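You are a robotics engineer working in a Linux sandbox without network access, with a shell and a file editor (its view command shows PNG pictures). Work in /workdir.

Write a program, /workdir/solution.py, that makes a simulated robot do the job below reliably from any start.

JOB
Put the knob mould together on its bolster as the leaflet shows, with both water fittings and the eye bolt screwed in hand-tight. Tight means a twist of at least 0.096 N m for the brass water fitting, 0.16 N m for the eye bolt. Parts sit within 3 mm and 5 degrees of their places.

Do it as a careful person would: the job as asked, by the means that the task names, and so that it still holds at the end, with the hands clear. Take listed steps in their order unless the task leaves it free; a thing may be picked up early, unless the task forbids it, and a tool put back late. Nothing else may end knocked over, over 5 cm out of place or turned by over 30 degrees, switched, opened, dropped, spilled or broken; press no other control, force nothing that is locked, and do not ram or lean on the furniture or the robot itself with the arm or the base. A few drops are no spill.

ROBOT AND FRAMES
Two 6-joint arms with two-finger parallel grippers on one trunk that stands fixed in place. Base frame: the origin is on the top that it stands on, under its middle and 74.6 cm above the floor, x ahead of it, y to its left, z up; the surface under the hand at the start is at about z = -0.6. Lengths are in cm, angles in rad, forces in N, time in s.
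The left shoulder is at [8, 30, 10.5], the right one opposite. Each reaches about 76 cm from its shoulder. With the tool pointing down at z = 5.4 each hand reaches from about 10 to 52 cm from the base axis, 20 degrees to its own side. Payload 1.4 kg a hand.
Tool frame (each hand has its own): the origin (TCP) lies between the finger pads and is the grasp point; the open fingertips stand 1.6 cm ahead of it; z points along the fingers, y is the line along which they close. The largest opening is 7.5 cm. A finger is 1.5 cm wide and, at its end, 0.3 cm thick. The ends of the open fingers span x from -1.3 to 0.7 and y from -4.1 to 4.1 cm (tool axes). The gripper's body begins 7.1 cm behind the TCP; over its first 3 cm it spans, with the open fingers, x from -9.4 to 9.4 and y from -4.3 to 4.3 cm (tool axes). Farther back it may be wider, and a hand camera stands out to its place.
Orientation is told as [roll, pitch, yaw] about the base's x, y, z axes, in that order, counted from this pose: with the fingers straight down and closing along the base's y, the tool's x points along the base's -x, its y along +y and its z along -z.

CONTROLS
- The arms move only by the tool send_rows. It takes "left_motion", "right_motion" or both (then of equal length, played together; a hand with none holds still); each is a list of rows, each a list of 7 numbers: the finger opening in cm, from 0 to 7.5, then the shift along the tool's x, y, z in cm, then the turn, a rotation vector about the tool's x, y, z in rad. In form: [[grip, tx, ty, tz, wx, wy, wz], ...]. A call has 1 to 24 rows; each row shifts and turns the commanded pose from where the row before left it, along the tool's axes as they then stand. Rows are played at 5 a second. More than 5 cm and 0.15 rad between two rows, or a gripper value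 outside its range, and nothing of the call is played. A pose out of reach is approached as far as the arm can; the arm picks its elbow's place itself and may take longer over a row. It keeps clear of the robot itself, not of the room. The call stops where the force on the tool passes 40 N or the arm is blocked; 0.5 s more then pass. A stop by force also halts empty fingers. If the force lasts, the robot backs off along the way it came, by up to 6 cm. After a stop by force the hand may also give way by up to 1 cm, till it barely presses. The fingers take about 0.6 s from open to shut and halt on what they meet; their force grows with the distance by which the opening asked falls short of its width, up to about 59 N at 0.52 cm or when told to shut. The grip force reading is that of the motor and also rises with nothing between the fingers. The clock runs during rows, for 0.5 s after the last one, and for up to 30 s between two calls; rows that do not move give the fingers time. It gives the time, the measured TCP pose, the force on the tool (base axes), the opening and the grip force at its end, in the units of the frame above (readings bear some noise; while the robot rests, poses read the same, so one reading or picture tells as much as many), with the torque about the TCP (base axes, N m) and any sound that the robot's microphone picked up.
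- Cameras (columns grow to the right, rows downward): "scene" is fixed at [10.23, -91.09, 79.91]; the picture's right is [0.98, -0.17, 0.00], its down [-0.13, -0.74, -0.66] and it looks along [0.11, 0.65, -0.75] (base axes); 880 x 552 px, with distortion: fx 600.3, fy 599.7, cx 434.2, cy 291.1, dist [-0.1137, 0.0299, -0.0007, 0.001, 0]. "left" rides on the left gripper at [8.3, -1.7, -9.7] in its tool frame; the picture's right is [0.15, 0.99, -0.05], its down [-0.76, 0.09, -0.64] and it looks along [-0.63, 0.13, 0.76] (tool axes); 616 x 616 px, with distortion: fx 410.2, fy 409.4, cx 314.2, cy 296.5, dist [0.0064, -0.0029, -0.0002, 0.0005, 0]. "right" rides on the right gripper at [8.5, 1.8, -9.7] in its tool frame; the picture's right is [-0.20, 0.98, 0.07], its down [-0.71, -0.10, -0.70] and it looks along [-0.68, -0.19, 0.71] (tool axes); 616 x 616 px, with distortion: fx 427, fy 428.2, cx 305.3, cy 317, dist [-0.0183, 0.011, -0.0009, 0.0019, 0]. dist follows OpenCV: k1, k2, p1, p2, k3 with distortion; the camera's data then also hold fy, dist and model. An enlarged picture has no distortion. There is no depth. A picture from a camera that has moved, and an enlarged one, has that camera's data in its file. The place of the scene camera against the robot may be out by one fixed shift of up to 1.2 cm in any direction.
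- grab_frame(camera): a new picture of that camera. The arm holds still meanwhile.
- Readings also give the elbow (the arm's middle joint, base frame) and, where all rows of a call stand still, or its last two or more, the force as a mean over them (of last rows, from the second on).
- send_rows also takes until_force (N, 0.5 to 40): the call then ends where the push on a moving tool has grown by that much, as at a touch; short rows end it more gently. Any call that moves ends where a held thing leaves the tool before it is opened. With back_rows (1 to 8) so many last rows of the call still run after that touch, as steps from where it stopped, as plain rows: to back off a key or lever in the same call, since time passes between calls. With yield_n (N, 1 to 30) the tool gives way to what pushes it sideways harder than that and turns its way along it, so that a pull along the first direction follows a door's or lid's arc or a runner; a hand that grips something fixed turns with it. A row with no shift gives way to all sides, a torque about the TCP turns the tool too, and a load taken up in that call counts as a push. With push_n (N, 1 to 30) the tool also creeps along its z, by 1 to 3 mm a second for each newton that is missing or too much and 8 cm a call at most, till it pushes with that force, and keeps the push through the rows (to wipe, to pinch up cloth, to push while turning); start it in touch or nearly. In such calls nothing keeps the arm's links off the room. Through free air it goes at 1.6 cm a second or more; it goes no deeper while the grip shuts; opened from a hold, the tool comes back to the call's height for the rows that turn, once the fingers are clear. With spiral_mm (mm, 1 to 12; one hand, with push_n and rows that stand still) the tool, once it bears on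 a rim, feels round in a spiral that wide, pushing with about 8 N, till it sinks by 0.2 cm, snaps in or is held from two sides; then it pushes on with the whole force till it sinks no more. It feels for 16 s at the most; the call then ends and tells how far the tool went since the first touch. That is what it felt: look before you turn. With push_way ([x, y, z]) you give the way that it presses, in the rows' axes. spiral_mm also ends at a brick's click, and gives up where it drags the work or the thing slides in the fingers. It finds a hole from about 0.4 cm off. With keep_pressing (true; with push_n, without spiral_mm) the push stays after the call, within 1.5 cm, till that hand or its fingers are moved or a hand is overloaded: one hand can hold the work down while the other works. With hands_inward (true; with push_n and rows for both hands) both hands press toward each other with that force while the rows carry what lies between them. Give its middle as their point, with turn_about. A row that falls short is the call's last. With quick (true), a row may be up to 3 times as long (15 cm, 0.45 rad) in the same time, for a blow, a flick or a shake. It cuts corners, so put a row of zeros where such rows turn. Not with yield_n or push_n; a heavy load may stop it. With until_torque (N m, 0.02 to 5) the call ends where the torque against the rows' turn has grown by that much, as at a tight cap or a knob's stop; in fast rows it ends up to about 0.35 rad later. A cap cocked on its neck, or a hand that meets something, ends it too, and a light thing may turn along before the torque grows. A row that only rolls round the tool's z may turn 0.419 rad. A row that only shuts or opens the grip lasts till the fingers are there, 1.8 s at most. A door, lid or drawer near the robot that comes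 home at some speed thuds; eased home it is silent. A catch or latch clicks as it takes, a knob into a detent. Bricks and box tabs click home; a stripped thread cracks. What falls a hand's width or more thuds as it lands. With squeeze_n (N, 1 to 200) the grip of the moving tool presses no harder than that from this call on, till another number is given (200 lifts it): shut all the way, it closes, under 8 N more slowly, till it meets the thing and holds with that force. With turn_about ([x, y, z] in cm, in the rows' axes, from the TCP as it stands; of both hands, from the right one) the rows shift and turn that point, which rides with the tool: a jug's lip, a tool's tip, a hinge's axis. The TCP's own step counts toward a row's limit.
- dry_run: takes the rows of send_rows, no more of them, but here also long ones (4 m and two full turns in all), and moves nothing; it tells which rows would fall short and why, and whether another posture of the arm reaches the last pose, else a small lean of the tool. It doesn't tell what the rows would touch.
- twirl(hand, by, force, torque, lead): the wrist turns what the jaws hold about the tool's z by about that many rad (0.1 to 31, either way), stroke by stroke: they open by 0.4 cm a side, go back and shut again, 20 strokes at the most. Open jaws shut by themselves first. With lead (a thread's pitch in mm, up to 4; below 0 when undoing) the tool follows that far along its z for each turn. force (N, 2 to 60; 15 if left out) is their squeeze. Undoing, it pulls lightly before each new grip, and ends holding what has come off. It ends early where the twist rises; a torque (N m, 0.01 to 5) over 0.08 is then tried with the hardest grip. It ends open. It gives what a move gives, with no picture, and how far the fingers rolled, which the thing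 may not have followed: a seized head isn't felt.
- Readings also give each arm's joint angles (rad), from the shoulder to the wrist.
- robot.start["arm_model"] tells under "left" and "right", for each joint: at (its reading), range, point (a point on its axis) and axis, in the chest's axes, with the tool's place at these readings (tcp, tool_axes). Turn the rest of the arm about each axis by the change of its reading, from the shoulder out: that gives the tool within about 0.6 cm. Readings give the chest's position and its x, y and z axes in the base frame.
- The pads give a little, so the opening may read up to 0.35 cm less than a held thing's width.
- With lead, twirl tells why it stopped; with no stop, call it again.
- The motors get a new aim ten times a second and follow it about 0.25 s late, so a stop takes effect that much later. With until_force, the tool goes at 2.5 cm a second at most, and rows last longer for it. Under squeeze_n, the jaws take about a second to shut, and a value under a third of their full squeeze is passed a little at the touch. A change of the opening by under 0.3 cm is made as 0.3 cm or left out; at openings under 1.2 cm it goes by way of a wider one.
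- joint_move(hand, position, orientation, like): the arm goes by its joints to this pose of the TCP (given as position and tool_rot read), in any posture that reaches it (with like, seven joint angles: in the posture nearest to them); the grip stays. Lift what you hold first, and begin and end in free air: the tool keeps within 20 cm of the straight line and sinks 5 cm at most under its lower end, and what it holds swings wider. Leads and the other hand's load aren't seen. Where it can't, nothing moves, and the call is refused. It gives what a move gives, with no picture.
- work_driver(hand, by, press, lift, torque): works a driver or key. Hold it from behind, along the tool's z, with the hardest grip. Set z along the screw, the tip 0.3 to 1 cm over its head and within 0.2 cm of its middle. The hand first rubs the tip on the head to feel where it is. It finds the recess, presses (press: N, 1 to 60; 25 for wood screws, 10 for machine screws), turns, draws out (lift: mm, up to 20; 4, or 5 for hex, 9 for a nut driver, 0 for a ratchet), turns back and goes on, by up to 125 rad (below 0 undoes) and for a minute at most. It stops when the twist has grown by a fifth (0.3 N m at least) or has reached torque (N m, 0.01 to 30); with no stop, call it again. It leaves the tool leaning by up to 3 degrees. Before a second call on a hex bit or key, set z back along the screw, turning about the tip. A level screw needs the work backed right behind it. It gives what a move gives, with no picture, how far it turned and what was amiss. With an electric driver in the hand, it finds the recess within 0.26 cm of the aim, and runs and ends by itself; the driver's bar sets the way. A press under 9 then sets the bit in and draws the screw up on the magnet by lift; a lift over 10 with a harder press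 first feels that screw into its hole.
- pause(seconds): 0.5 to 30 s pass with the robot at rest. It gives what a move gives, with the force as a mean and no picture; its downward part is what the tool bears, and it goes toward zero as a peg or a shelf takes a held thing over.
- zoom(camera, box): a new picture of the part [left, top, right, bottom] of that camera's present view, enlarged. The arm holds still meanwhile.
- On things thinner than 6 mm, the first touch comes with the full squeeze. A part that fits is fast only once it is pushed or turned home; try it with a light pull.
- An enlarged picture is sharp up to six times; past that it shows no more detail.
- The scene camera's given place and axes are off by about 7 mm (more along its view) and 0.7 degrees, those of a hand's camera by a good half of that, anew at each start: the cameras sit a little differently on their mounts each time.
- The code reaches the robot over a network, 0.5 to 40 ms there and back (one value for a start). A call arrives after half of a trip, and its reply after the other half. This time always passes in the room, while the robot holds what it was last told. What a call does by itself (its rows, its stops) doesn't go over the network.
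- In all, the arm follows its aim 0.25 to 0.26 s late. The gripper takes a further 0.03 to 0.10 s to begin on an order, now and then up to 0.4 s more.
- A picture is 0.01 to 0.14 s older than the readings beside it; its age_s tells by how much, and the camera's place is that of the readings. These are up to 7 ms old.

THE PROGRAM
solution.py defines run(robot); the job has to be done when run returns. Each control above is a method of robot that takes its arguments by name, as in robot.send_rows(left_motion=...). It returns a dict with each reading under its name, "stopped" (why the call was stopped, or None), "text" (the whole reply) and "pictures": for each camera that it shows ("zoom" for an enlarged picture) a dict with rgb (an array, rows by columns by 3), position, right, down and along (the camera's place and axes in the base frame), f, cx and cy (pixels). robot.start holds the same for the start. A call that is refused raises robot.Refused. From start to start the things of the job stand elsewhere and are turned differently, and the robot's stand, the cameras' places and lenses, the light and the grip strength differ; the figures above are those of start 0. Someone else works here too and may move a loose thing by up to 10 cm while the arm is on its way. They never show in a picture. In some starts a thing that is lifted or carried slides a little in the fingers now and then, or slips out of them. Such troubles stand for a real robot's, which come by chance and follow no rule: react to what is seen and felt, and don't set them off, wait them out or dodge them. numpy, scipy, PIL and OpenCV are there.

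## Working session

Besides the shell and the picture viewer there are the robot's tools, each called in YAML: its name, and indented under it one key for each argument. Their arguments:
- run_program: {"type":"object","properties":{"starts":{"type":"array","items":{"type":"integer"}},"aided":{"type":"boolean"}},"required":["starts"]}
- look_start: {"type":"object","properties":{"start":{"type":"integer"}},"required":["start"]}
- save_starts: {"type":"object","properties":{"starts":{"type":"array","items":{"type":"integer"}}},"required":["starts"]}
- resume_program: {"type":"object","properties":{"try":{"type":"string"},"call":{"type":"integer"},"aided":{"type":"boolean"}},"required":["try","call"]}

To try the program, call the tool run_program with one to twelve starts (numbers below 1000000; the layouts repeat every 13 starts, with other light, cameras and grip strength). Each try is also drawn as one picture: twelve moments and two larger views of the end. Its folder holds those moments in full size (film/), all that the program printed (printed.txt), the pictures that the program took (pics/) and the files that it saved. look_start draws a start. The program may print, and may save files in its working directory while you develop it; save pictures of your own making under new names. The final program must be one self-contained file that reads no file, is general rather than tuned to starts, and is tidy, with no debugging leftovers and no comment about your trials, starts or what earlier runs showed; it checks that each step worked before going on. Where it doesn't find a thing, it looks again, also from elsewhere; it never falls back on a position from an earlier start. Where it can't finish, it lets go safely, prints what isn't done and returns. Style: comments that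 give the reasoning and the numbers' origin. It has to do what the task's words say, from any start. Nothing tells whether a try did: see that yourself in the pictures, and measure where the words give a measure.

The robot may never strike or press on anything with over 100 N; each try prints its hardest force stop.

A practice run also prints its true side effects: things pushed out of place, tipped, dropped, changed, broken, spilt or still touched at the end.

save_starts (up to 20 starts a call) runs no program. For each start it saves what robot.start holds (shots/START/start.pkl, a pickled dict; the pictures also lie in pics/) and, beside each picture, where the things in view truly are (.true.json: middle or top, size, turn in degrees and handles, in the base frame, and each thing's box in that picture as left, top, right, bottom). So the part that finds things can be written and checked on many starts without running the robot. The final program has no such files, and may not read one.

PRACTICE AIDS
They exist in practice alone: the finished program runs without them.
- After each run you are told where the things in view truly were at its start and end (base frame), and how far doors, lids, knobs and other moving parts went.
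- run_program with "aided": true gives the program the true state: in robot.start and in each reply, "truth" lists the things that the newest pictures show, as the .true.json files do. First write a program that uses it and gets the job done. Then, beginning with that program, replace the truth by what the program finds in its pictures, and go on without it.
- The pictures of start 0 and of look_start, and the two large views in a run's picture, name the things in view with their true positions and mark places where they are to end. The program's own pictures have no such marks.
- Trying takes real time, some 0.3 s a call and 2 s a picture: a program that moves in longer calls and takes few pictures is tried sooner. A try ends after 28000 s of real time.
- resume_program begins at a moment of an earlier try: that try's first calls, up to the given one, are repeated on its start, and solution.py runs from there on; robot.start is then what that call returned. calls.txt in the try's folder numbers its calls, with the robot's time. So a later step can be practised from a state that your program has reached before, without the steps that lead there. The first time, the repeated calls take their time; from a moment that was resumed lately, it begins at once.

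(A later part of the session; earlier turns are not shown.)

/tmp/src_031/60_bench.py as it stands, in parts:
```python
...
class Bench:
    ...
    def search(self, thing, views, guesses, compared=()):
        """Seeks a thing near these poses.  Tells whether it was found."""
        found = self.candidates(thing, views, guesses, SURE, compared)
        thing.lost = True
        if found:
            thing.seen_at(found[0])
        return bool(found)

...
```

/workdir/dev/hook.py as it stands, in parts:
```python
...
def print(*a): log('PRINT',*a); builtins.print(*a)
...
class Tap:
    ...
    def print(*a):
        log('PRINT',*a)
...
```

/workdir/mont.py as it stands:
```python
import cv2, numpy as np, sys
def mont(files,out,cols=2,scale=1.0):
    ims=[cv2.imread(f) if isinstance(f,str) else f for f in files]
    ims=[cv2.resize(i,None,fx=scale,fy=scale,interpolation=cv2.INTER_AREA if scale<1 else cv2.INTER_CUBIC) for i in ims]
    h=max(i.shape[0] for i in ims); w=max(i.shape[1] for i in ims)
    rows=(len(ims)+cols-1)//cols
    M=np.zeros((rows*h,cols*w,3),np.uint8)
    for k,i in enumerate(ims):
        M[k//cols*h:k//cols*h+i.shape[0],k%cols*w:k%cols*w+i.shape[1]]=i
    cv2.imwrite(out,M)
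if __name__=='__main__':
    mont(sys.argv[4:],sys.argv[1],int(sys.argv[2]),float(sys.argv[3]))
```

```bash
cd /workdir; for s in 32 34 36 38; do echo "#### $s"; grep -E "=====|DROP|PRINT|FAILED|DONE|set_down" runs/031_start$s/dev.txt | awk '/round core/{f=1} f' | cut -c1-130 | sed -e 's/DONE \(.*\) \[(array.*/DONE \1/' | head -70; done
```

```text
#### 32
 208 ===== round core clock 252.2 cpu 91
 231 DROP at [29.625 -5.62  13.15 ]
 231 PRINT The round core: test drop.
 272 -- set_down
 278 !! set_down stopped in row 4 (right hand): the held thing left the tool; the commanded pose is now the measured one
 278 PRINT The round core: stopped in row 4 (right hand): the held thing left the tool; the commanded pose is now the measured one
 315 PRINT The round core: the fingers did not get hold of it.
 331 -- set_down
 358 PRINT The round core: stopped in row 3 (right hand): the held thing left the tool; the commanded pose is now the measured one
 398 -- set_down
 426 PRINT The round core: the fingers did not get hold of it.
 440 PRINT The round core: the fingers did not get hold of it.
 457 -- set_down
 522 DONE round core [ 0.011  0.003 -0.02   0.001 -0.     3.139]
 522 ===== oblong core clock 818.0 cpu 383
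 538 DROP at [29.462  3.209 13.455]
 538 PRINT The oblong core: test drop.
 617 DONE oblong core [ 0.    -0.005  0.015 -0.    -0.004  3.141]
 617 ===== thick pillar clock 978.0 cpu 490
 719 DONE thick pillar [ 0.    -0.013 -0.097  0.     0.001 -2.818]
 719 ===== thin pillar clock 1457.2 cpu 494
 737 DROP at [26.953 -6.415 13.969]
 737 PRINT The thin pillar: test drop.
 769 PRINT The thin pillar: it is not where it was seen.
 801 PRINT The thin pillar: it is not where it was seen.
 833 PRINT The thin pillar: it is not where it was seen.
 871 PRINT The thin pillar: it is not where it was seen.
 903 PRINT The thin pillar: it is not where it was seen.
 945 PRINT The thin pillar: the fingers did not get hold of it.
 964 PRINT The thin pillar: the fingers did not get hold of it.
 973 PRINT The thin pillar: it is not where it was seen.
1005 PRINT The thin pillar: stopped in row 2 (right hand): the force on the tool passed its limit at 41 N (the readings are from a
1010 PRINT The thin pillar: stopped in row 3 (right hand): the force on the tool passed its limit at 40 N (the readings are from a
1019 PRINT The thin pillar: it is not where it was seen.
1022 FAILED the thin pillar could not be seated
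1022 ===== cavity plate clock 2159.0 cpu 954
1085 DONE cavity plate [-0.009  0.005 -0.009 -0.002 -0.002  0.007]
1085 ===== sprue bush clock 2223.3 cpu 956
1102 DROP at [ 30.599 -31.457  14.269]
1102 PRINT The sprue bush: test drop.
1142 -- set_down
1180 -- set_down
1214 PRINT The sprue bush: stopped in row 8 (right hand): the held thing left the tool; the commanded pose is now the measured one
1246 PRINT The sprue bush: it is not where it was seen.
1277 PRINT The sprue bush: it is not where it was seen.
1322 PRINT The sprue bush: the fingers did not get hold of it.
1341 PRINT The sprue bush: the fingers did not get hold of it.
1351 PRINT The sprue bush: it is not where it was seen.
1395 PRINT The sprue bush: the fingers did not get hold of it.
1405 PRINT The sprue bush: it is not where it was seen.
1431 FAILED budget
1431 ===== locating ring clock 2866.2 cpu 1407
1449 DROP at [ 37.058 -41.951  11.407]
1449 PRINT The locating ring: test drop.
1553 DONE locating ring [ 0.001  0.016 -0.011  0.    -0.     2.793]
1553 PRINT The mould is put together.
#### 34
 157 ===== round core clock 194.4 cpu 101
 171 PRINT The round core: stopped in row 6 (right hand): the held thing left the tool; the commanded pose is now the measured one
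 203 PRINT The round core: it is not where it was seen.
 247 DROP at [ 42.65  -12.999  12.021]
 247 PRINT The round core: test drop.
 332 DONE round core [-0.001  0.002  0.003 -0.     0.    -1.571] None
 332 ===== oblong core clock 554.0 cpu 377
 348 DROP at [40.197 -3.331 12.422]
 348 PRINT The oblong core: test drop.
 421 DONE oblong core [-0.009 -0.007  0.022  0.002  0.001 -3.141] None
 421 ===== thick pillar clock 704.6 cpu 478
 505 DONE thick pillar [ 0.005 -0.006 -0.022 -0.002 -0.001 -2.78 ] None
 505 ===== thin pillar clock 1007.8 cpu 482
 523 DROP at [28.532 -9.054  9.384]
 523 PRINT The thin pillar: test drop.
 627 DONE thin pillar [ 0.003 -0.002 -0.035 -0.001  0.001 -1.779] None
 627 ===== cavity plate clock 1185.8 cpu 551
 691 DONE cavity plate [ 0.008  0.008  0.04  -0.001  0.002  0.004] None
 691 ===== sprue bush clock 1249.8 cpu 554
 713 DROP at [ 31.452 -40.498  10.367]
 713 PRINT The sprue bush: test drop.
 754 -- set_down
 784 PRINT The sprue bush: stopped in row 3 (right hand): the held thing left the tool; the commanded pose is now the measured one
 902 DONE sprue bush [ 0.002 -0.001 -0.028 -0.    -0.002  2.023] None
 902 ===== locating ring clock 1593.8 cpu 756
 920 DROP at [ 30.362 -57.86   10.37 ]
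 920 PRINT The locating ring: test drop.
 998 DONE locating ring [-0.018 -0.01   0.021  0.003 -0.    -2.437] None
 998 PRINT The mould is put together.
#### 36
 175 ===== round core clock 213.6 cpu 86
 195 DROP at [40.949  1.001 13.202]
 195 PRINT The round core: test drop.
 272 DONE round core [-0.008 -0.003 -0.017  0.     0.     3.141]
 272 ===== oblong core clock 381.6 cpu 170
 293 DROP at [41.748 -2.059 11.786]
 293 PRINT The oblong core: test drop.
 333 -- set_down
 369 -- set_down
 427 DONE oblong core [-0.008 -0.003  0.004  0.003  0.001 -3.138]
 427 ===== thick pillar clock 615.6 cpu 276
 530 DONE thick pillar [ 0.008 -0.005 -0.05  -0.001  0.002 -2.46 ]
 530 ===== thin pillar clock 991.9 cpu 281
 546 DROP at [29.597 -5.209 11.683]
 546 PRINT The thin pillar: test drop.
 589 PRINT The thin pillar: the fingers did not get hold of it.
 598 PRINT The thin pillar: stopped in row 3 (right hand): the force on the tool changed by as much as was asked; the commanded po
 618 PRINT The thin pillar: the fingers did not get hold of it.
 637 PRINT The thin pillar: the fingers did not get hold of it.
 655 PRINT The thin pillar: the fingers did not get hold of it.
 664 PRINT The thin pillar: stopped in row 3 (right hand): the force on the tool changed by as much as was asked; the commanded po
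 682 PRINT The thin pillar: the fingers did not get hold of it.
 702 PRINT The thin pillar: the fingers did not get hold of it.
 711 PRINT The thin pillar: stopped in row 3 (right hand): the force on the tool changed by as much as was asked; the commanded po
 730 PRINT The thin pillar: the fingers did not get hold of it.
 750 PRINT The thin pillar: the fingers did not get hold of it.
 753 FAILED the thin pillar could not be seated
 753 ===== cavity plate clock 1286.1 cpu 340
 813 DONE cavity plate [-0.014  0.004 -0.078  0.    -0.001 -0.   ]
 813 ===== sprue bush clock 1346.3 cpu 343
 830 DROP at [ 34.671 -25.624  13.949]
 830 PRINT The sprue bush: test drop.
 911 DONE sprue bush [-0.021 -0.004  0.01   0.005  0.001 -3.114]
 911 ===== locating ring clock 1500.8 cpu 429
 929 DROP at [ 31.483 -51.975   7.579]
 929 PRINT The locating ring: test drop.
1000 DONE locating ring [-0.022 -0.006 -0.002  0.001 -0.     1.753]
1000 PRINT The mould is put together.
#### 38
 160 ===== round core clock 203.6 cpu 84
 180 DROP at [30.633 -7.315 12.564]
 180 PRINT The round core: test drop.
 212 PRINT The round core: it is not where it was seen.
 289 DONE round core [ 0.012 -0.013 -0.01  -0.     0.001 -1.571]
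 289 ===== oblong core clock 456.6 cpu 240
 309 DROP at [ 30.77  -19.274  12.725]
 309 PRINT The oblong core: test drop.
 349 -- set_down
 382 -- set_down
 452 DONE oblong core [-0.015  0.016 -0.002 -0.003  0.001  3.141]
 452 ===== thick pillar clock 698.1 cpu 349
 526 DONE thick pillar [-0.    -0.013 -0.017 -0.    -0.001  2.441]
 526 ===== thin pillar clock 1021.1 cpu 352
 544 DROP at [ 25.235 -12.452  13.071]
 544 PRINT The thin pillar: test drop.
 632 DONE thin pillar [ 0.007 -0.005 -0.048  0.001  0.002 -0.704]
 632 ===== cavity plate clock 1181.1 cpu 413
 684 DONE cavity plate [-0.011  0.004 -0.015 -0.    -0.002  0.007]
 684 ===== sprue bush clock 1235.1 cpu 416
 701 DROP at [ 26.615 -38.811  13.531]
 701 PRINT The sprue bush: test drop.
 741 -- set_down
 777 -- set_down
 865 DONE sprue bush [ 0.008  0.017  0.022 -0.003 -0.001 -1.081]
 865 ===== locating ring clock 1492.7 cpu 508
 885 DROP at [ 32.991 -54.789   7.839]
 885 PRINT The locating ring: test drop.
 926 PRINT The locating ring: stopped in row 2 (right hand): the held thing left the tool; the commanded pose is now the measured 
 997 DONE locating ring [-0.011 -0.02  -0.001  0.    -0.002  2.81 ]
 997 PRINT The mould is put together.
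```

```bash
cd /workdir; awk '$1>=575 && $1<=640' runs/031_start36/dev.txt | cut -c1-170 | head -60; ls runs/031_start36/d05[7-9]* runs/031_start32/d07[6-9]* runs/031_start32/d09[3-9]*; cat dev/cl.py
```

```text
 577 refind None [ 0.108 -0.111 -0.1   -0.003  0.008 -0.008] share 0.63/220
 581 refind None [-0.126  0.039 -0.013  0.001  0.004 -0.   ] share 0.70/205
 589 !! take the fingers did not get hold of it
 589 PRINT The thin pillar: the fingers did not get hold of it.
 589 -- back_off
 592 -- take
 592 grasp [ 0.695  0.343  1.857  0.936  1.55  -1.244] lean 1.57 5.817884190946413
 592 -- travel
 597 refind None [ 0.205 -0.24  -0.023  0.008 -0.007 -0.005] share 0.59/63
 598    [send_rows] ["stopped in row 3 (right hand): the force on the tool changed by as much as was asked; the commanded pose now lies on the row's line, as far along as
 598 !! play stopped in row 3 (right hand): the force on the tool changed by as much as was asked; the commanded pose now lies on the row's line, as far along as the tool
 598 !! take stopped in row 3 (right hand): the force on the tool changed by as much as was asked; the commanded pose now lies on the row's line, as far along as the tool
 598 PRINT The thin pillar: stopped in row 3 (right hand): the force on the tool changed by as much as was asked; the commanded pose now lies on the row's line, as far al
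 598 -- back_off
 601 -- take
 601 grasp [0.534 0.625 1.479 1.19  1.536 0.167] lean 1.74 1.326732479381584
 601 -- travel
 606 refind None [-0.138  0.134  0.03  -0.004  0.007  0.003] share 0.59/218
 610 refind None [-0.024 -0.006 -0.009  0.008  0.007  0.004] share 0.69/215
 618 !! take the fingers did not get hold of it
 618 PRINT The thin pillar: the fingers did not get hold of it.
 618 -- back_off
 621 -- take
 621 grasp [ 0.692  0.343  1.857  0.937  1.55  -1.249] lean 1.57 5.817884190946413
 621 -- travel
 625 refind None [ 0.148 -0.107 -0.005  0.006 -0.007 -0.005] share 0.58/64
 629 refind None [-0.006 -0.283  0.213  0.02  -0.031 -0.025] share 0.58/49
 637 !! take the fingers did not get hold of it
 637 PRINT The thin pillar: the fingers did not get hold of it.
 637 -- back_off
 640 -- take
 640 grasp [ 0.688  0.305  1.906  0.883  1.562 -1.222] lean 1.57 5.817884190946413
 640 -- travel
runs/031_start32/d0767_refind.jpg
runs/031_start32/d0769_refind.jpg
runs/031_start32/d0799_refind.jpg
runs/031_start32/d0933_refind.jpg
runs/031_start32/d0937_refind.jpg
runs/031_start32/d0952_refind.jpg
runs/031_start32/d0956_refind.jpg
runs/031_start32/d0971_refind.jpg
runs/031_start32/d0973_refind.jpg
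runs/031_start36/d0577_refind.jpg
runs/031_start36/d0581_refind.jpg
runs/031_start36/d0597_refind.jpg
# montage of the logged close-ups: RUN:call ...
import sys,glob,cv2; sys.path.insert(0,'/workdir')
from mont import mont
ims=[]
for a in sys.argv[3:]:
    r,n=a.split(':'); r=r.replace('_','_start'); F=sorted(glob.glob(f'/workdir/runs/{r}/d*.jpg')); f=min(F,key=lambda f:abs(int(f.split('/')[-1][1:5])-int(n)))
    im=cv2.resize(cv2.imread(f),(int(sys.argv[2]),)*2,interpolation=cv2.INTER_AREA); cv2.putText(im,r[9:]+':'+f.split('/')[-1][1:12],(4,16),0,.55,(0,255,255),2); ims.append(im)
mont(ims,'/workdir/v/a.png',int(sys.argv[1]),1)
```

```bash
cd /workdir; python dev/cl.py 4 380 031_36:577 031_36:581 031_36:597 031_36:610 031_32:767 031_32:769 031_32:799 031_32:937 031_32:1246 031_32:1277 031_32:1314 031_32:1351
```

```text
(no output)
```

View /workdir/v/a.png

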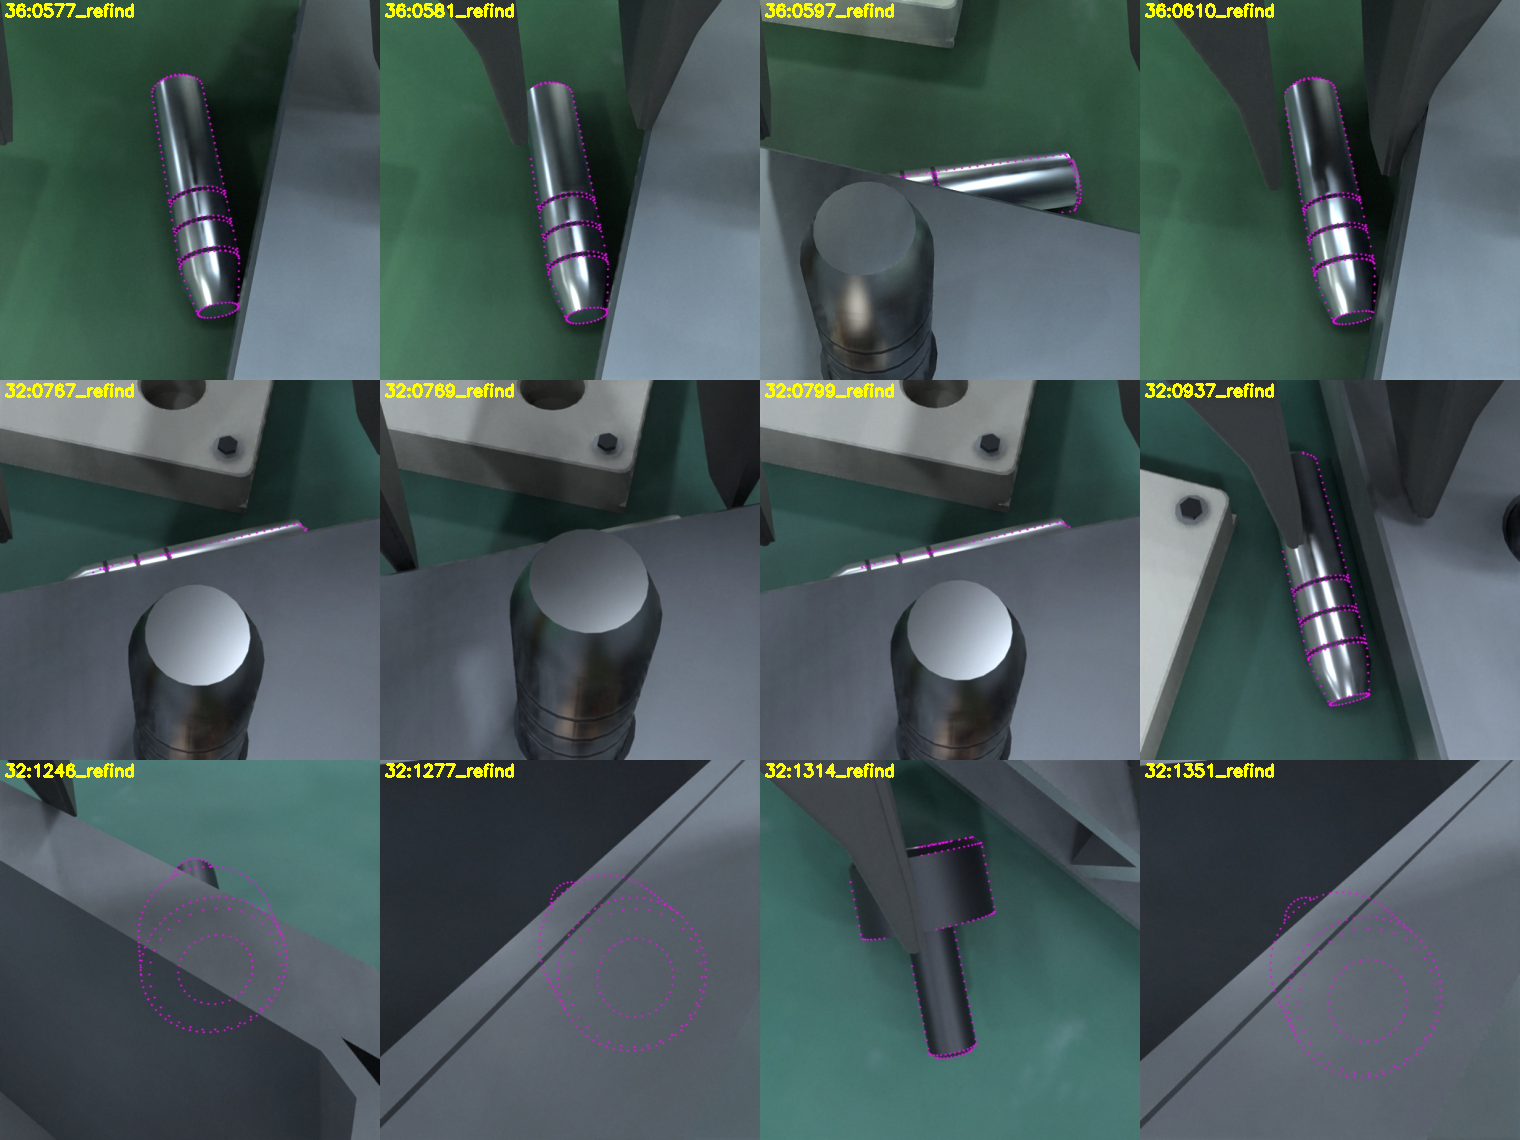

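```bash
cd /workdir; awk '$1>=995 && $1<=1022' runs/031_start32/dev.txt | cut -c1-150 | grep -v '!!'; echo; awk '$1>=262 && $1<=280' runs/031_start32/dev.txt | cut -c1-150 | grep -v '!!'; echo;  awk '$1>=345 && $1<=360' runs/031_start32/dev.txt | cut -c1-150 | grep -v '!!'; echo;  awk '$1>=1195 && $1<=1216' runs/031_start32/dev.txt | cut -c1-150 | grep -v '!!'; echo;  awk '$1>=765 && $1<=786' runs/031_start34/dev.txt | cut -c1-150 | grep -v '!!'
```

```text
 999 cands [(26.8, -9.4, 0.2, 90)] 2 {(27.1, -9.5, 0.2, 90)}
 999 search thin pillar [29.377 -7.86   0.203  1.421 -0.804 -0.806]
 999 -- take
 999 grasp [0.719 0.693 1.509 1.351 1.477 0.079] lean 1.99 1.363333771431346
 999 -- travel
1003 refind None [-0.067 -0.218 -0.031 -0.005  0.003  0.006] share 0.60/223
1005    [send_rows] ['stopped in row 2 (right hand): the force on the tool passed its limit at 41 N (the readings are from after the stop); the comman
1005 PRINT The thin pillar: stopped in row 2 (right hand): the force on the tool passed its limit at 41 N (the readings are from after the stop); the 
1005 -- back_off
1008 -- take
1008 grasp [0.716 0.65  1.529 1.282 1.495 0.077] lean 1.89 1.3633392252575958
1008 -- travel
1010    [send_rows] ['stopped in row 3 (right hand): the force on the tool passed its limit at 40 N (the readings are from after the stop); the comman
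1010 PRINT The thin pillar: stopped in row 3 (right hand): the force on the tool passed its limit at 40 N (the readings are from after the stop); the 
1010 -- back_off
1013 -- take
1013 grasp [ 0.913  0.232  2.021  0.88   1.544 -1.283] lean 1.57 5.977718167896796
1013 -- travel
1017 refind None [ 0.119 -0.027  0.011  0.004 -0.003  0.005] share 0.85/15
1019 PRINT The thin pillar: it is not where it was seen.
1019 -- back_off
1022 FAILED the thin pillar could not be seated
1022 ===== cavity plate clock 2159.0 cpu 954
1022 -- take
1022 grasp [-0.702 -0.326  2.498  0.731  1.755  0.558] lean 0.30 5.767973670777611
1022 -- travel

 263 refind None [ 0.27  -0.111 -0.155 -0.     0.001 -0.005] share 0.54/238
 266 refind None [-0.12   0.032 -0.004 -0.001  0.003 -0.001] share 0.63/238
 269 grip True 3.08 3.17 51.2
 269 -- lift
 270     lift 3.54 lead 0.93 F -4 3.08
 271     lift 5.57 lead 0.97 F -3 3.08
 272 regard [ 0.104 -0.019 -0.309 -0.001  0.004 -0.001] share 0.71/151 op 3.08
 272 -- set_down
 272 -- travel
 278    [send_rows] ['stopped in row 4 (right hand): the held thing left the tool; the commanded pose is now the measured one']
 278 PRINT The round core: stopped in row 4 (right hand): the held thing left the tool; the commanded pose is now the measured one.
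 278 -- back_off

 349 refind None [-0.212 -0.272 -0.638  0.003  0.002  0.003] share 0.59/234
 351 refind None [-0.123 -0.021  0.101  0.     0.    -0.005] share 0.55/227
 354 grip True 2.55 2.62 50.9
 354 -- lift
 355     lift 5.84 lead 0.40 F -4 2.55
 356     lift 6.97 lead 0.47 F -3 2.55
 357 regard [-0.014  0.006 -0.065 -0.011 -0.003  0.002] share 0.61/162 op 2.55
 357 -- start
 357 -- travel
 358    [send_rows] ['stopped in row 3 (right hand): the held thing left the tool; the commanded pose is now the measured one']
 358 PRINT The round core: stopped in row 3 (right hand): the held thing left the tool; the commanded pose is now the measured one.
 358 -- back_off

1195     at [ 21.95  -35.324  -2.48   -0.751   1.712  -1.728] lead [-0.236  0.303 -0.564  0.017  0.013 -0.001] F [-0.6  3.3  3.7] M -0.01 0.94 
1195 -- let_go
1199 -- take
1199 grasp [-1.504  0.701  1.427  1.382  1.472  0.185] lean 1.16 2.936161247574655
1199 -- travel
1204 refind None [ 0.007  0.336  0.211  0.036  0.019 -0.002] share 0.53/192
1206 refind None [ 0.114  0.006 -0.004  0.006  0.028  0.007] share 0.60/187
1209 grip True 2.8 2.94 51.3
1209 -- lift
1210     lift 3.41 lead 0.60 F -2 2.8
1211     lift 5.51 lead 0.53 F -0 2.8
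1212 regard [ 0.076 -0.016 -0.256  0.    -0.004  0.002] share 0.73/166 op 2.8
1212 -- start
1212 -- travel
1214    [send_rows] ['heard: thud', 'stopped in row 8 (right hand): the held thing left the tool; the commanded pose is now the measured one']
1214 PRINT The sprue bush: stopped in row 8 (right hand): the held thing left the tool; the commanded pose is now the measured one.
1214 -- back_off

 765     at [25.722 -7.114 -1.895 -1.053 -1.414  1.41 ] lead [ 0.124  0.178 -0.334  0.006 -0.004 -0.002] F [-0.4 -1.5  1.7] M 0.01 0.87 
 766     at [25.696 -7.103 -1.904 -1.053 -1.414  1.41 ] lead [ 0.102  0.139 -0.524  0.003 -0.005 -0.003] F [-0.4 -1.8  2.4] M 0.08 0.87 
 766 -- let_go
 770 -- take
 770 grasp [-0.451 -0.442  2.628  0.686  2.132  1.096] lean 0.94 2.7638708076120015
 770 -- travel
 775 refind None [-0.237 -0.54  -0.348 -0.007 -0.007 -0.002] share 0.58/190
 777 refind None [-0.036  0.028  0.013  0.001  0.004 -0.   ] share 0.56/180
 780 grip True 2.62 2.76 54.9
 780 -- lift
 781     lift 3.64 lead 0.41 F -2 2.62
 782     lift 4.69 lead 0.36 F -1 2.62
 783 regard [ 0.057  0.008 -0.059 -0.003 -0.001  0.003] share 0.65/140 op 2.62
 783 -- start
 783 -- travel
 784    [send_rows] ['heard: thud', 'stopped in row 3 (right hand): the held thing left the tool; the commanded pose is now the measured one']
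 784 PRINT The sprue bush: stopped in row 3 (right hand): the held thing left the tool; the commanded pose is now the measured one.
 784 -- back_off
```

```bash
cd /workdir; grep -H "PRINT.*left the tool\|PRINT.*slipped" runs/*/dev.txt | sed -e 's/runs\///; s/\/dev.txt//; s/stopped in.*left the tool.*/LEFT/' | cut -c1-80; ls -d runs/* | wc -l
```

```text
020_start0: 823 PRINT The eye bolt: LEFT
020_start10:  85 PRINT The IN water fitting: LEFT
020_start3:  86 PRINT The IN water fitting: LEFT
020_start8:  82 PRINT The IN water fitting: LEFT
021_start10: 922 PRINT The sprue bush: LEFT
021_start8: 597 PRINT The oblong core: LEFT
021_start8: 700 PRINT The thick pillar: LEFT
027_start1: 231 PRINT The OUT water fitting: LEFT
027_start1: 365 PRINT The round core: LEFT
027_start1: 580 PRINT The oblong core: LEFT
027_start4: 669 PRINT The eye bolt: LEFT
027_start4:1560 PRINT The sprue bush: LEFT
028_start102: 751 PRINT The cavity plate: LEFT
029_start26: 350 PRINT The eye bolt: LEFT
029_start27: 438 PRINT The eye bolt: LEFT
029_start28:  88 PRINT The OUT water fitting: LEFT
029_start28: 371 PRINT The round core: LEFT
030_start37: 911 PRINT The sprue bush: LEFT
031_start32: 278 PRINT The round core: LEFT
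031_start32: 358 PRINT The round core: LEFT
031_start32:1214 PRINT The sprue bush: LEFT
031_start34: 171 PRINT The round core: LEFT
031_start34: 784 PRINT The sprue bush: LEFT
031_start38: 926 PRINT The locating ring: LEFT
73
```

```bash
cd /workdir; python - <<'E'
import glob,re,numpy as np
n=0
for f in sorted(glob.glob('runs/0[23]*/dev.txt')):
    first=True;name=''
    for l in open(f):
        if '=====' in l: name=l.split('=====')[1].split('clock')[0].strip()
        if ' grip True' in l: first=True
        m=re.search(r' regard \[(.*?)\]',l)
        if m:
            v=np.array(m.group(1).split(),float)
            if not first:
                n+=1
                if np.abs(v[:3]).max()>.12 or np.abs(v[3:]).max()>.06: print(f[5:17],l.split()[0],name,v.round(2))
            first=False
print(n)
E
```

```text
021_start10/ 353 eye bolt [-0.07 -0.    0.25  0.   -0.02 -0.  ]
021_start10/ 764 thick pillar [ 0.07  0.04  1.5  -0.01  0.02 -0.  ]
021_start10/ 767 thick pillar [-0.05 -0.01  0.14 -0.    0.01 -0.01]
021_start8/d 323 eye bolt [-0.13  0.01 -0.02  0.   -0.01 -0.  ]
025_start9/d 61 IN water fitting [ 0.47  0.1   1.14  0.   -0.03  0.  ]
025_start9/d 64 IN water fitting [-0.18 -0.02  0.34 -0.01  0.02 -0.02]
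025_start9/d 68 IN water fitting [-0.11 -0.04  0.23  0.    0.01 -0.01]
027_start1/d 322 eye bolt [-1.96  0.09  0.41 -0.   -0.3  -0.01]
027_start1/d 325 eye bolt [ 2.24  0.01  1.64  0.01  0.29 -0.02]
027_start1/d 329 eye bolt [-0.28 -0.04  0.62 -0.01  0.02  0.  ]
027_start1/d 520 round core [ 0.22  0.04 -0.19 -0.02  0.02 -0.02]
027_start4/d 1602 sprue bush [-0.15  0.01 -0.01 -0.   -0.04 -0.01]
027_start4/d 1775 locating ring [ 0.04 -0.    0.27 -0.   -0.04 -0.01]
027_start7/d 618 thick pillar [ 0.08  0.01 -0.19  0.    0.04  0.  ]
027_start7/d 638 thick pillar [-0.13 -0.08 -0.02  0.    0.04 -0.01]
027_start7/d 655 thick pillar [ 0.18  0.06 -0.24 -0.    0.02  0.01]
027_start9/d 56 IN water fitting [ 0.67  0.1   1.21  0.02 -0.03 -0.54]
027_start9/d 59 IN water fitting [-0.37 -0.06  0.72 -0.02  0.03 -0.02]
027_start9/d 63 IN water fitting [-0.09 -0.01  0.19 -0.01  0.01 -0.03]
027_start9/d 205 OUT water fitting [ 0.46  0.07 -0.5  -0.01  0.05 -0.01]
027_start9/d 270 OUT water fitting [-0.37 -0.07  0.39  0.01 -0.04  0.  ]
027_start9/d 274 OUT water fitting [ 0.36  0.05 -0.38 -0.    0.03 -0.  ]
027_start9/d 278 OUT water fitting [-0.36 -0.06  0.38  0.01 -0.03  0.01]
027_start9/d 282 OUT water fitting [ 0.36  0.06 -0.38 -0.01  0.03 -0.01]
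027_start9/d 294 OUT water fitting [-0.36 -0.02  0.38 -0.01 -0.03  0.01]
027_start9/d 298 OUT water fitting [ 0.37  0.02 -0.38  0.01  0.03 -0.01]
029_start26/ 345 eye bolt [ 1.5  -0.02  0.05 -0.01  0.6  -0.01]
029_start26/ 348 eye bolt [-0.79  0.19  1.19 -0.   -0.61  0.01]
029_start26/ 449 eye bolt [ 0.22  0.02 -0.18 -0.    0.02  0.02]
029_start26/ 468 eye bolt [-0.48 -0.01 -0.   -0.02 -0.12 -0.01]
029_start26/ 911 thick pillar [-0.19  0.05  0.25 -0.01  0.    0.  ]
029_start27/ 516 eye bolt [ 0.19  0.03 -0.17 -0.    0.02 -0.01]
029_start27/ 686 round core [-0.01  0.    0.19 -0.    0.   -0.  ]
029_start28/ 172 OUT water fitting [ 0.25 -0.   -0.26  0.01  0.03 -0.01]
029_start28/ 971 cavity plate [-0.04 -0.02  0.86  0.01 -0.03  0.01]
029_start30/ 1125 thin pillar [-0.25 -0.01 -0.24 -0.   -0.08  0.  ]
029_start30/ 1138 thin pillar [-0.3  -0.   -0.42  0.   -0.13 -0.  ]
030_start35/ 296 round core [ 0.07 -0.02 -0.12  0.01  0.    0.  ]
030_start35/ 306 round core [-0.23 -0.01  0.29  0.02 -0.01  0.  ]
030_start35/ 320 round core [ 0.3   0.07 -0.5  -0.02  0.   -0.01]
030_start35/ 330 round core [-0.54  0.03  0.72 -0.02 -0.01 -0.01]
030_start35/ 345 round core [ 0.59  0.02 -0.76 -0.04  0.02 -0.02]
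030_start35/ 355 round core [ 0.56 -0.04 -0.72 -0.01  0.02 -0.01]
030_start35/ 371 round core [-1.19  0.03 -0.14 -0.02 -0.3   0.02]
030_start35/ 381 round core [ 0.57 -0.04 -0.68  0.    0.    0.01]
030_start35/ 400 round core [-0.99 -0.02 -0.1  -0.    0.13  0.01]
030_start35/ 404 round core [-0.24  0.04  0.35 -0.   -0.    0.  ]
030_start35/ 414 round core [-0.76  0.08  1.19  0.    0.   -0.  ]
030_start35/ 424 round core [ 0.75 -0.03 -1.1  -0.01  0.    0.01]
030_start35/ 428 round core [-0.5  -0.01  0.77  0.02  0.    0.02]
030_start35/ 438 round core [-0.48 -0.08  0.77 -0.67 -0.03 -0.42]
030_start35/ 448 round core [ 0.19 -0.1  -0.28 -0.67 -0.04 -0.41]
030_start35/ 454 round core [-0.47 -0.14  1.34  0.   -0.16  0.01]
030_start35/ 457 round core [-0.86  0.05  1.01  0.01  0.02 -0.  ]
030_start35/ 467 round core [-0.49  0.04  0.44 -0.01 -0.13  0.01]
030_start35/ 477 round core [ 0.56 -0.02  0.01  0.01  0.31 -0.01]
030_start35/ 487 round core [-1.11  0.08 -0.13 -0.04 -0.3   0.04]
030_start35/ 515 round core [ 0.63  0.01  1.07 -0.    0.3   0.  ]
030_start35/ 931 thin pillar [ 1.36 -0.14 -0.7   0.03  0.13  0.02]
030_start35/ 951 thin pillar [ 0.37  0.01 -0.52  0.    0.    0.  ]
030_start35/ 961 thin pillar [-0.82 -0.06  1.25 -0.    0.    0.01]
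030_start35/ 975 thin pillar [ 0.44  0.01 -0.61  0.01  0.   -0.01]
030_start35/ 987 thin pillar [-0.36 -0.01  0.53 -0.   -0.   -0.  ]
030_start35/ 1008 thin pillar [ 0.64 -0.06 -0.72  0.01  0.02  0.01]
030_start35/ 1018 thin pillar [-0.66 -0.05  0.92  0.   -0.    0.  ]
030_start35/ 1038 thin pillar [-1.28  0.24 -0.76 -0.04 -0.31 -0.03]
030_start35/ 1067 thin pillar [-0.13 -0.   -0.17  0.   -0.05  0.  ]
030_start35/ 1085 thin pillar [-0.11 -0.03 -0.26  0.   -0.07  0.  ]
030_start35/ 1133 thin pillar [-0.1  -0.   -0.17 -0.   -0.05  0.  ]
030_start37/ 326 oblong core [-0.02  0.01  0.2  -0.   -0.02  0.  ]
031_start32/ 166 eye bolt [-0.16 -0.01  0.19 -0.01 -0.02  0.  ]
031_start38/ 588 thin pillar [-0.13 -0.01  0.22  0.    0.    0.  ]
890
```

```bash
cd /workdir; cat > dev/ds.py <<'E'
import glob,re,sys
for f in sorted(sum([glob.glob(f'runs/{p}_*/dev.txt') for p in sys.argv[1:]],[])):
    o=[];
    for l in open(f):
        if '=====' in l: name=l.split('=====')[1].split()[0]; n0=int(l.split()[0]); ev=''
        elif 'DROP' in l: ev+='D'
        elif 'PRINT' in l and 'test drop' not in l:
            ev+=next((c for k,c in (('left the tool','S'),('slipped','S'),('not where','w'),('get hold','h'),('did not go in','i'),('passed its limit','F'),('changed by as much','f'),('not seen in','v'),('left its thread','t'),('reach','r'),('together','')) if k in l),'?')
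        elif '-- set_down' in l: ev+='_'
        elif ' DONE' in l and ev: o.append(f'{name}:{ev}')
        elif 'FAILED' in l: o.append(f'{name}:{ev}:FAIL@{n0}-{l.split()[0]}')
    print(f[5:-8],' '.join(o))
E
python dev/ds.py 029 030 031
```

```text
029_start26 OUT:DhhhhhhhhrhF:FAIL@75-325 eye:DSh_ round:D_ oblong:D_ thick:D_w:FAIL@800-1034 thin:Dhw:FAIL@1034-1256 sprue:D
029_start27 OUT:Dhhhhhhhh_:FAIL@74-349 eye:D_S round:D_ oblong:D_rr thick:D thin:Drrrrrrrrrrr:FAIL@1034-1115 cavity:rrrrrrrrrrrr:FAIL@1116-1164 sprue:rrrrrrrrrrrr:FAIL@1164-1212 locating:rrrrrrrrrrrr:FAIL@1212-1260
029_start28 OUT:S_rr eye:D round:D_S_ oblong:Dhhhwf_ thick:D thin:D sprue:D
029_start30 OUT:D_rr eye:D__ round:wD oblong:D_______:FAIL@618-883 thick:Dw thin:D_FF:FAIL@999-1270 sprue:D
030_start29 round:D oblong:D_ thin:wD cavity:D sprue:Drffffhhhfhh:FAIL@775-963 locating:D
030_start31 round:D oblong:D thin:D cavity:D sprue:D_F_F_F_F_F_F_F_F_r_r_r:FAIL@667-790 locating:rrrrrrrrrrrr:FAIL@790-826
030_start33 round:D oblong:wD_hr_ thin:D cavity:D sprue:D locating:D
030_start35 round:D_Frw:FAIL@170-515 oblong:Dhrrhwwh_rr_:FAIL@546-802 thin:Dii_:FAIL@856-1187 cavity:Drrrrrrrrrrr:FAIL@1190-1270 sprue:Dh locating:D
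030_start37 round:D oblong:D thin:D cavity:D_wr:FAIL@503-852 sprue:DShfff_Frrrrr:FAIL@852-1009 locating:rrrrrrrrrrrr:FAIL@1009-1021
031_start32 round:D_Sh_S_hh_ oblong:D thin:DwwwwwhhwFFw:FAIL@719-1022 sprue:D__Swwhhwhw:FAIL@1085-1431 locating:D
031_start34 round:SwD oblong:D thin:D sprue:D_S locating:D
031_start36 round:D oblong:D__ thin:Dhfhhhfhhfhh:FAIL@530-753 sprue:D locating:D
031_start38 round:Dw oblong:D__ thin:D sprue:D__ locating:DS
```

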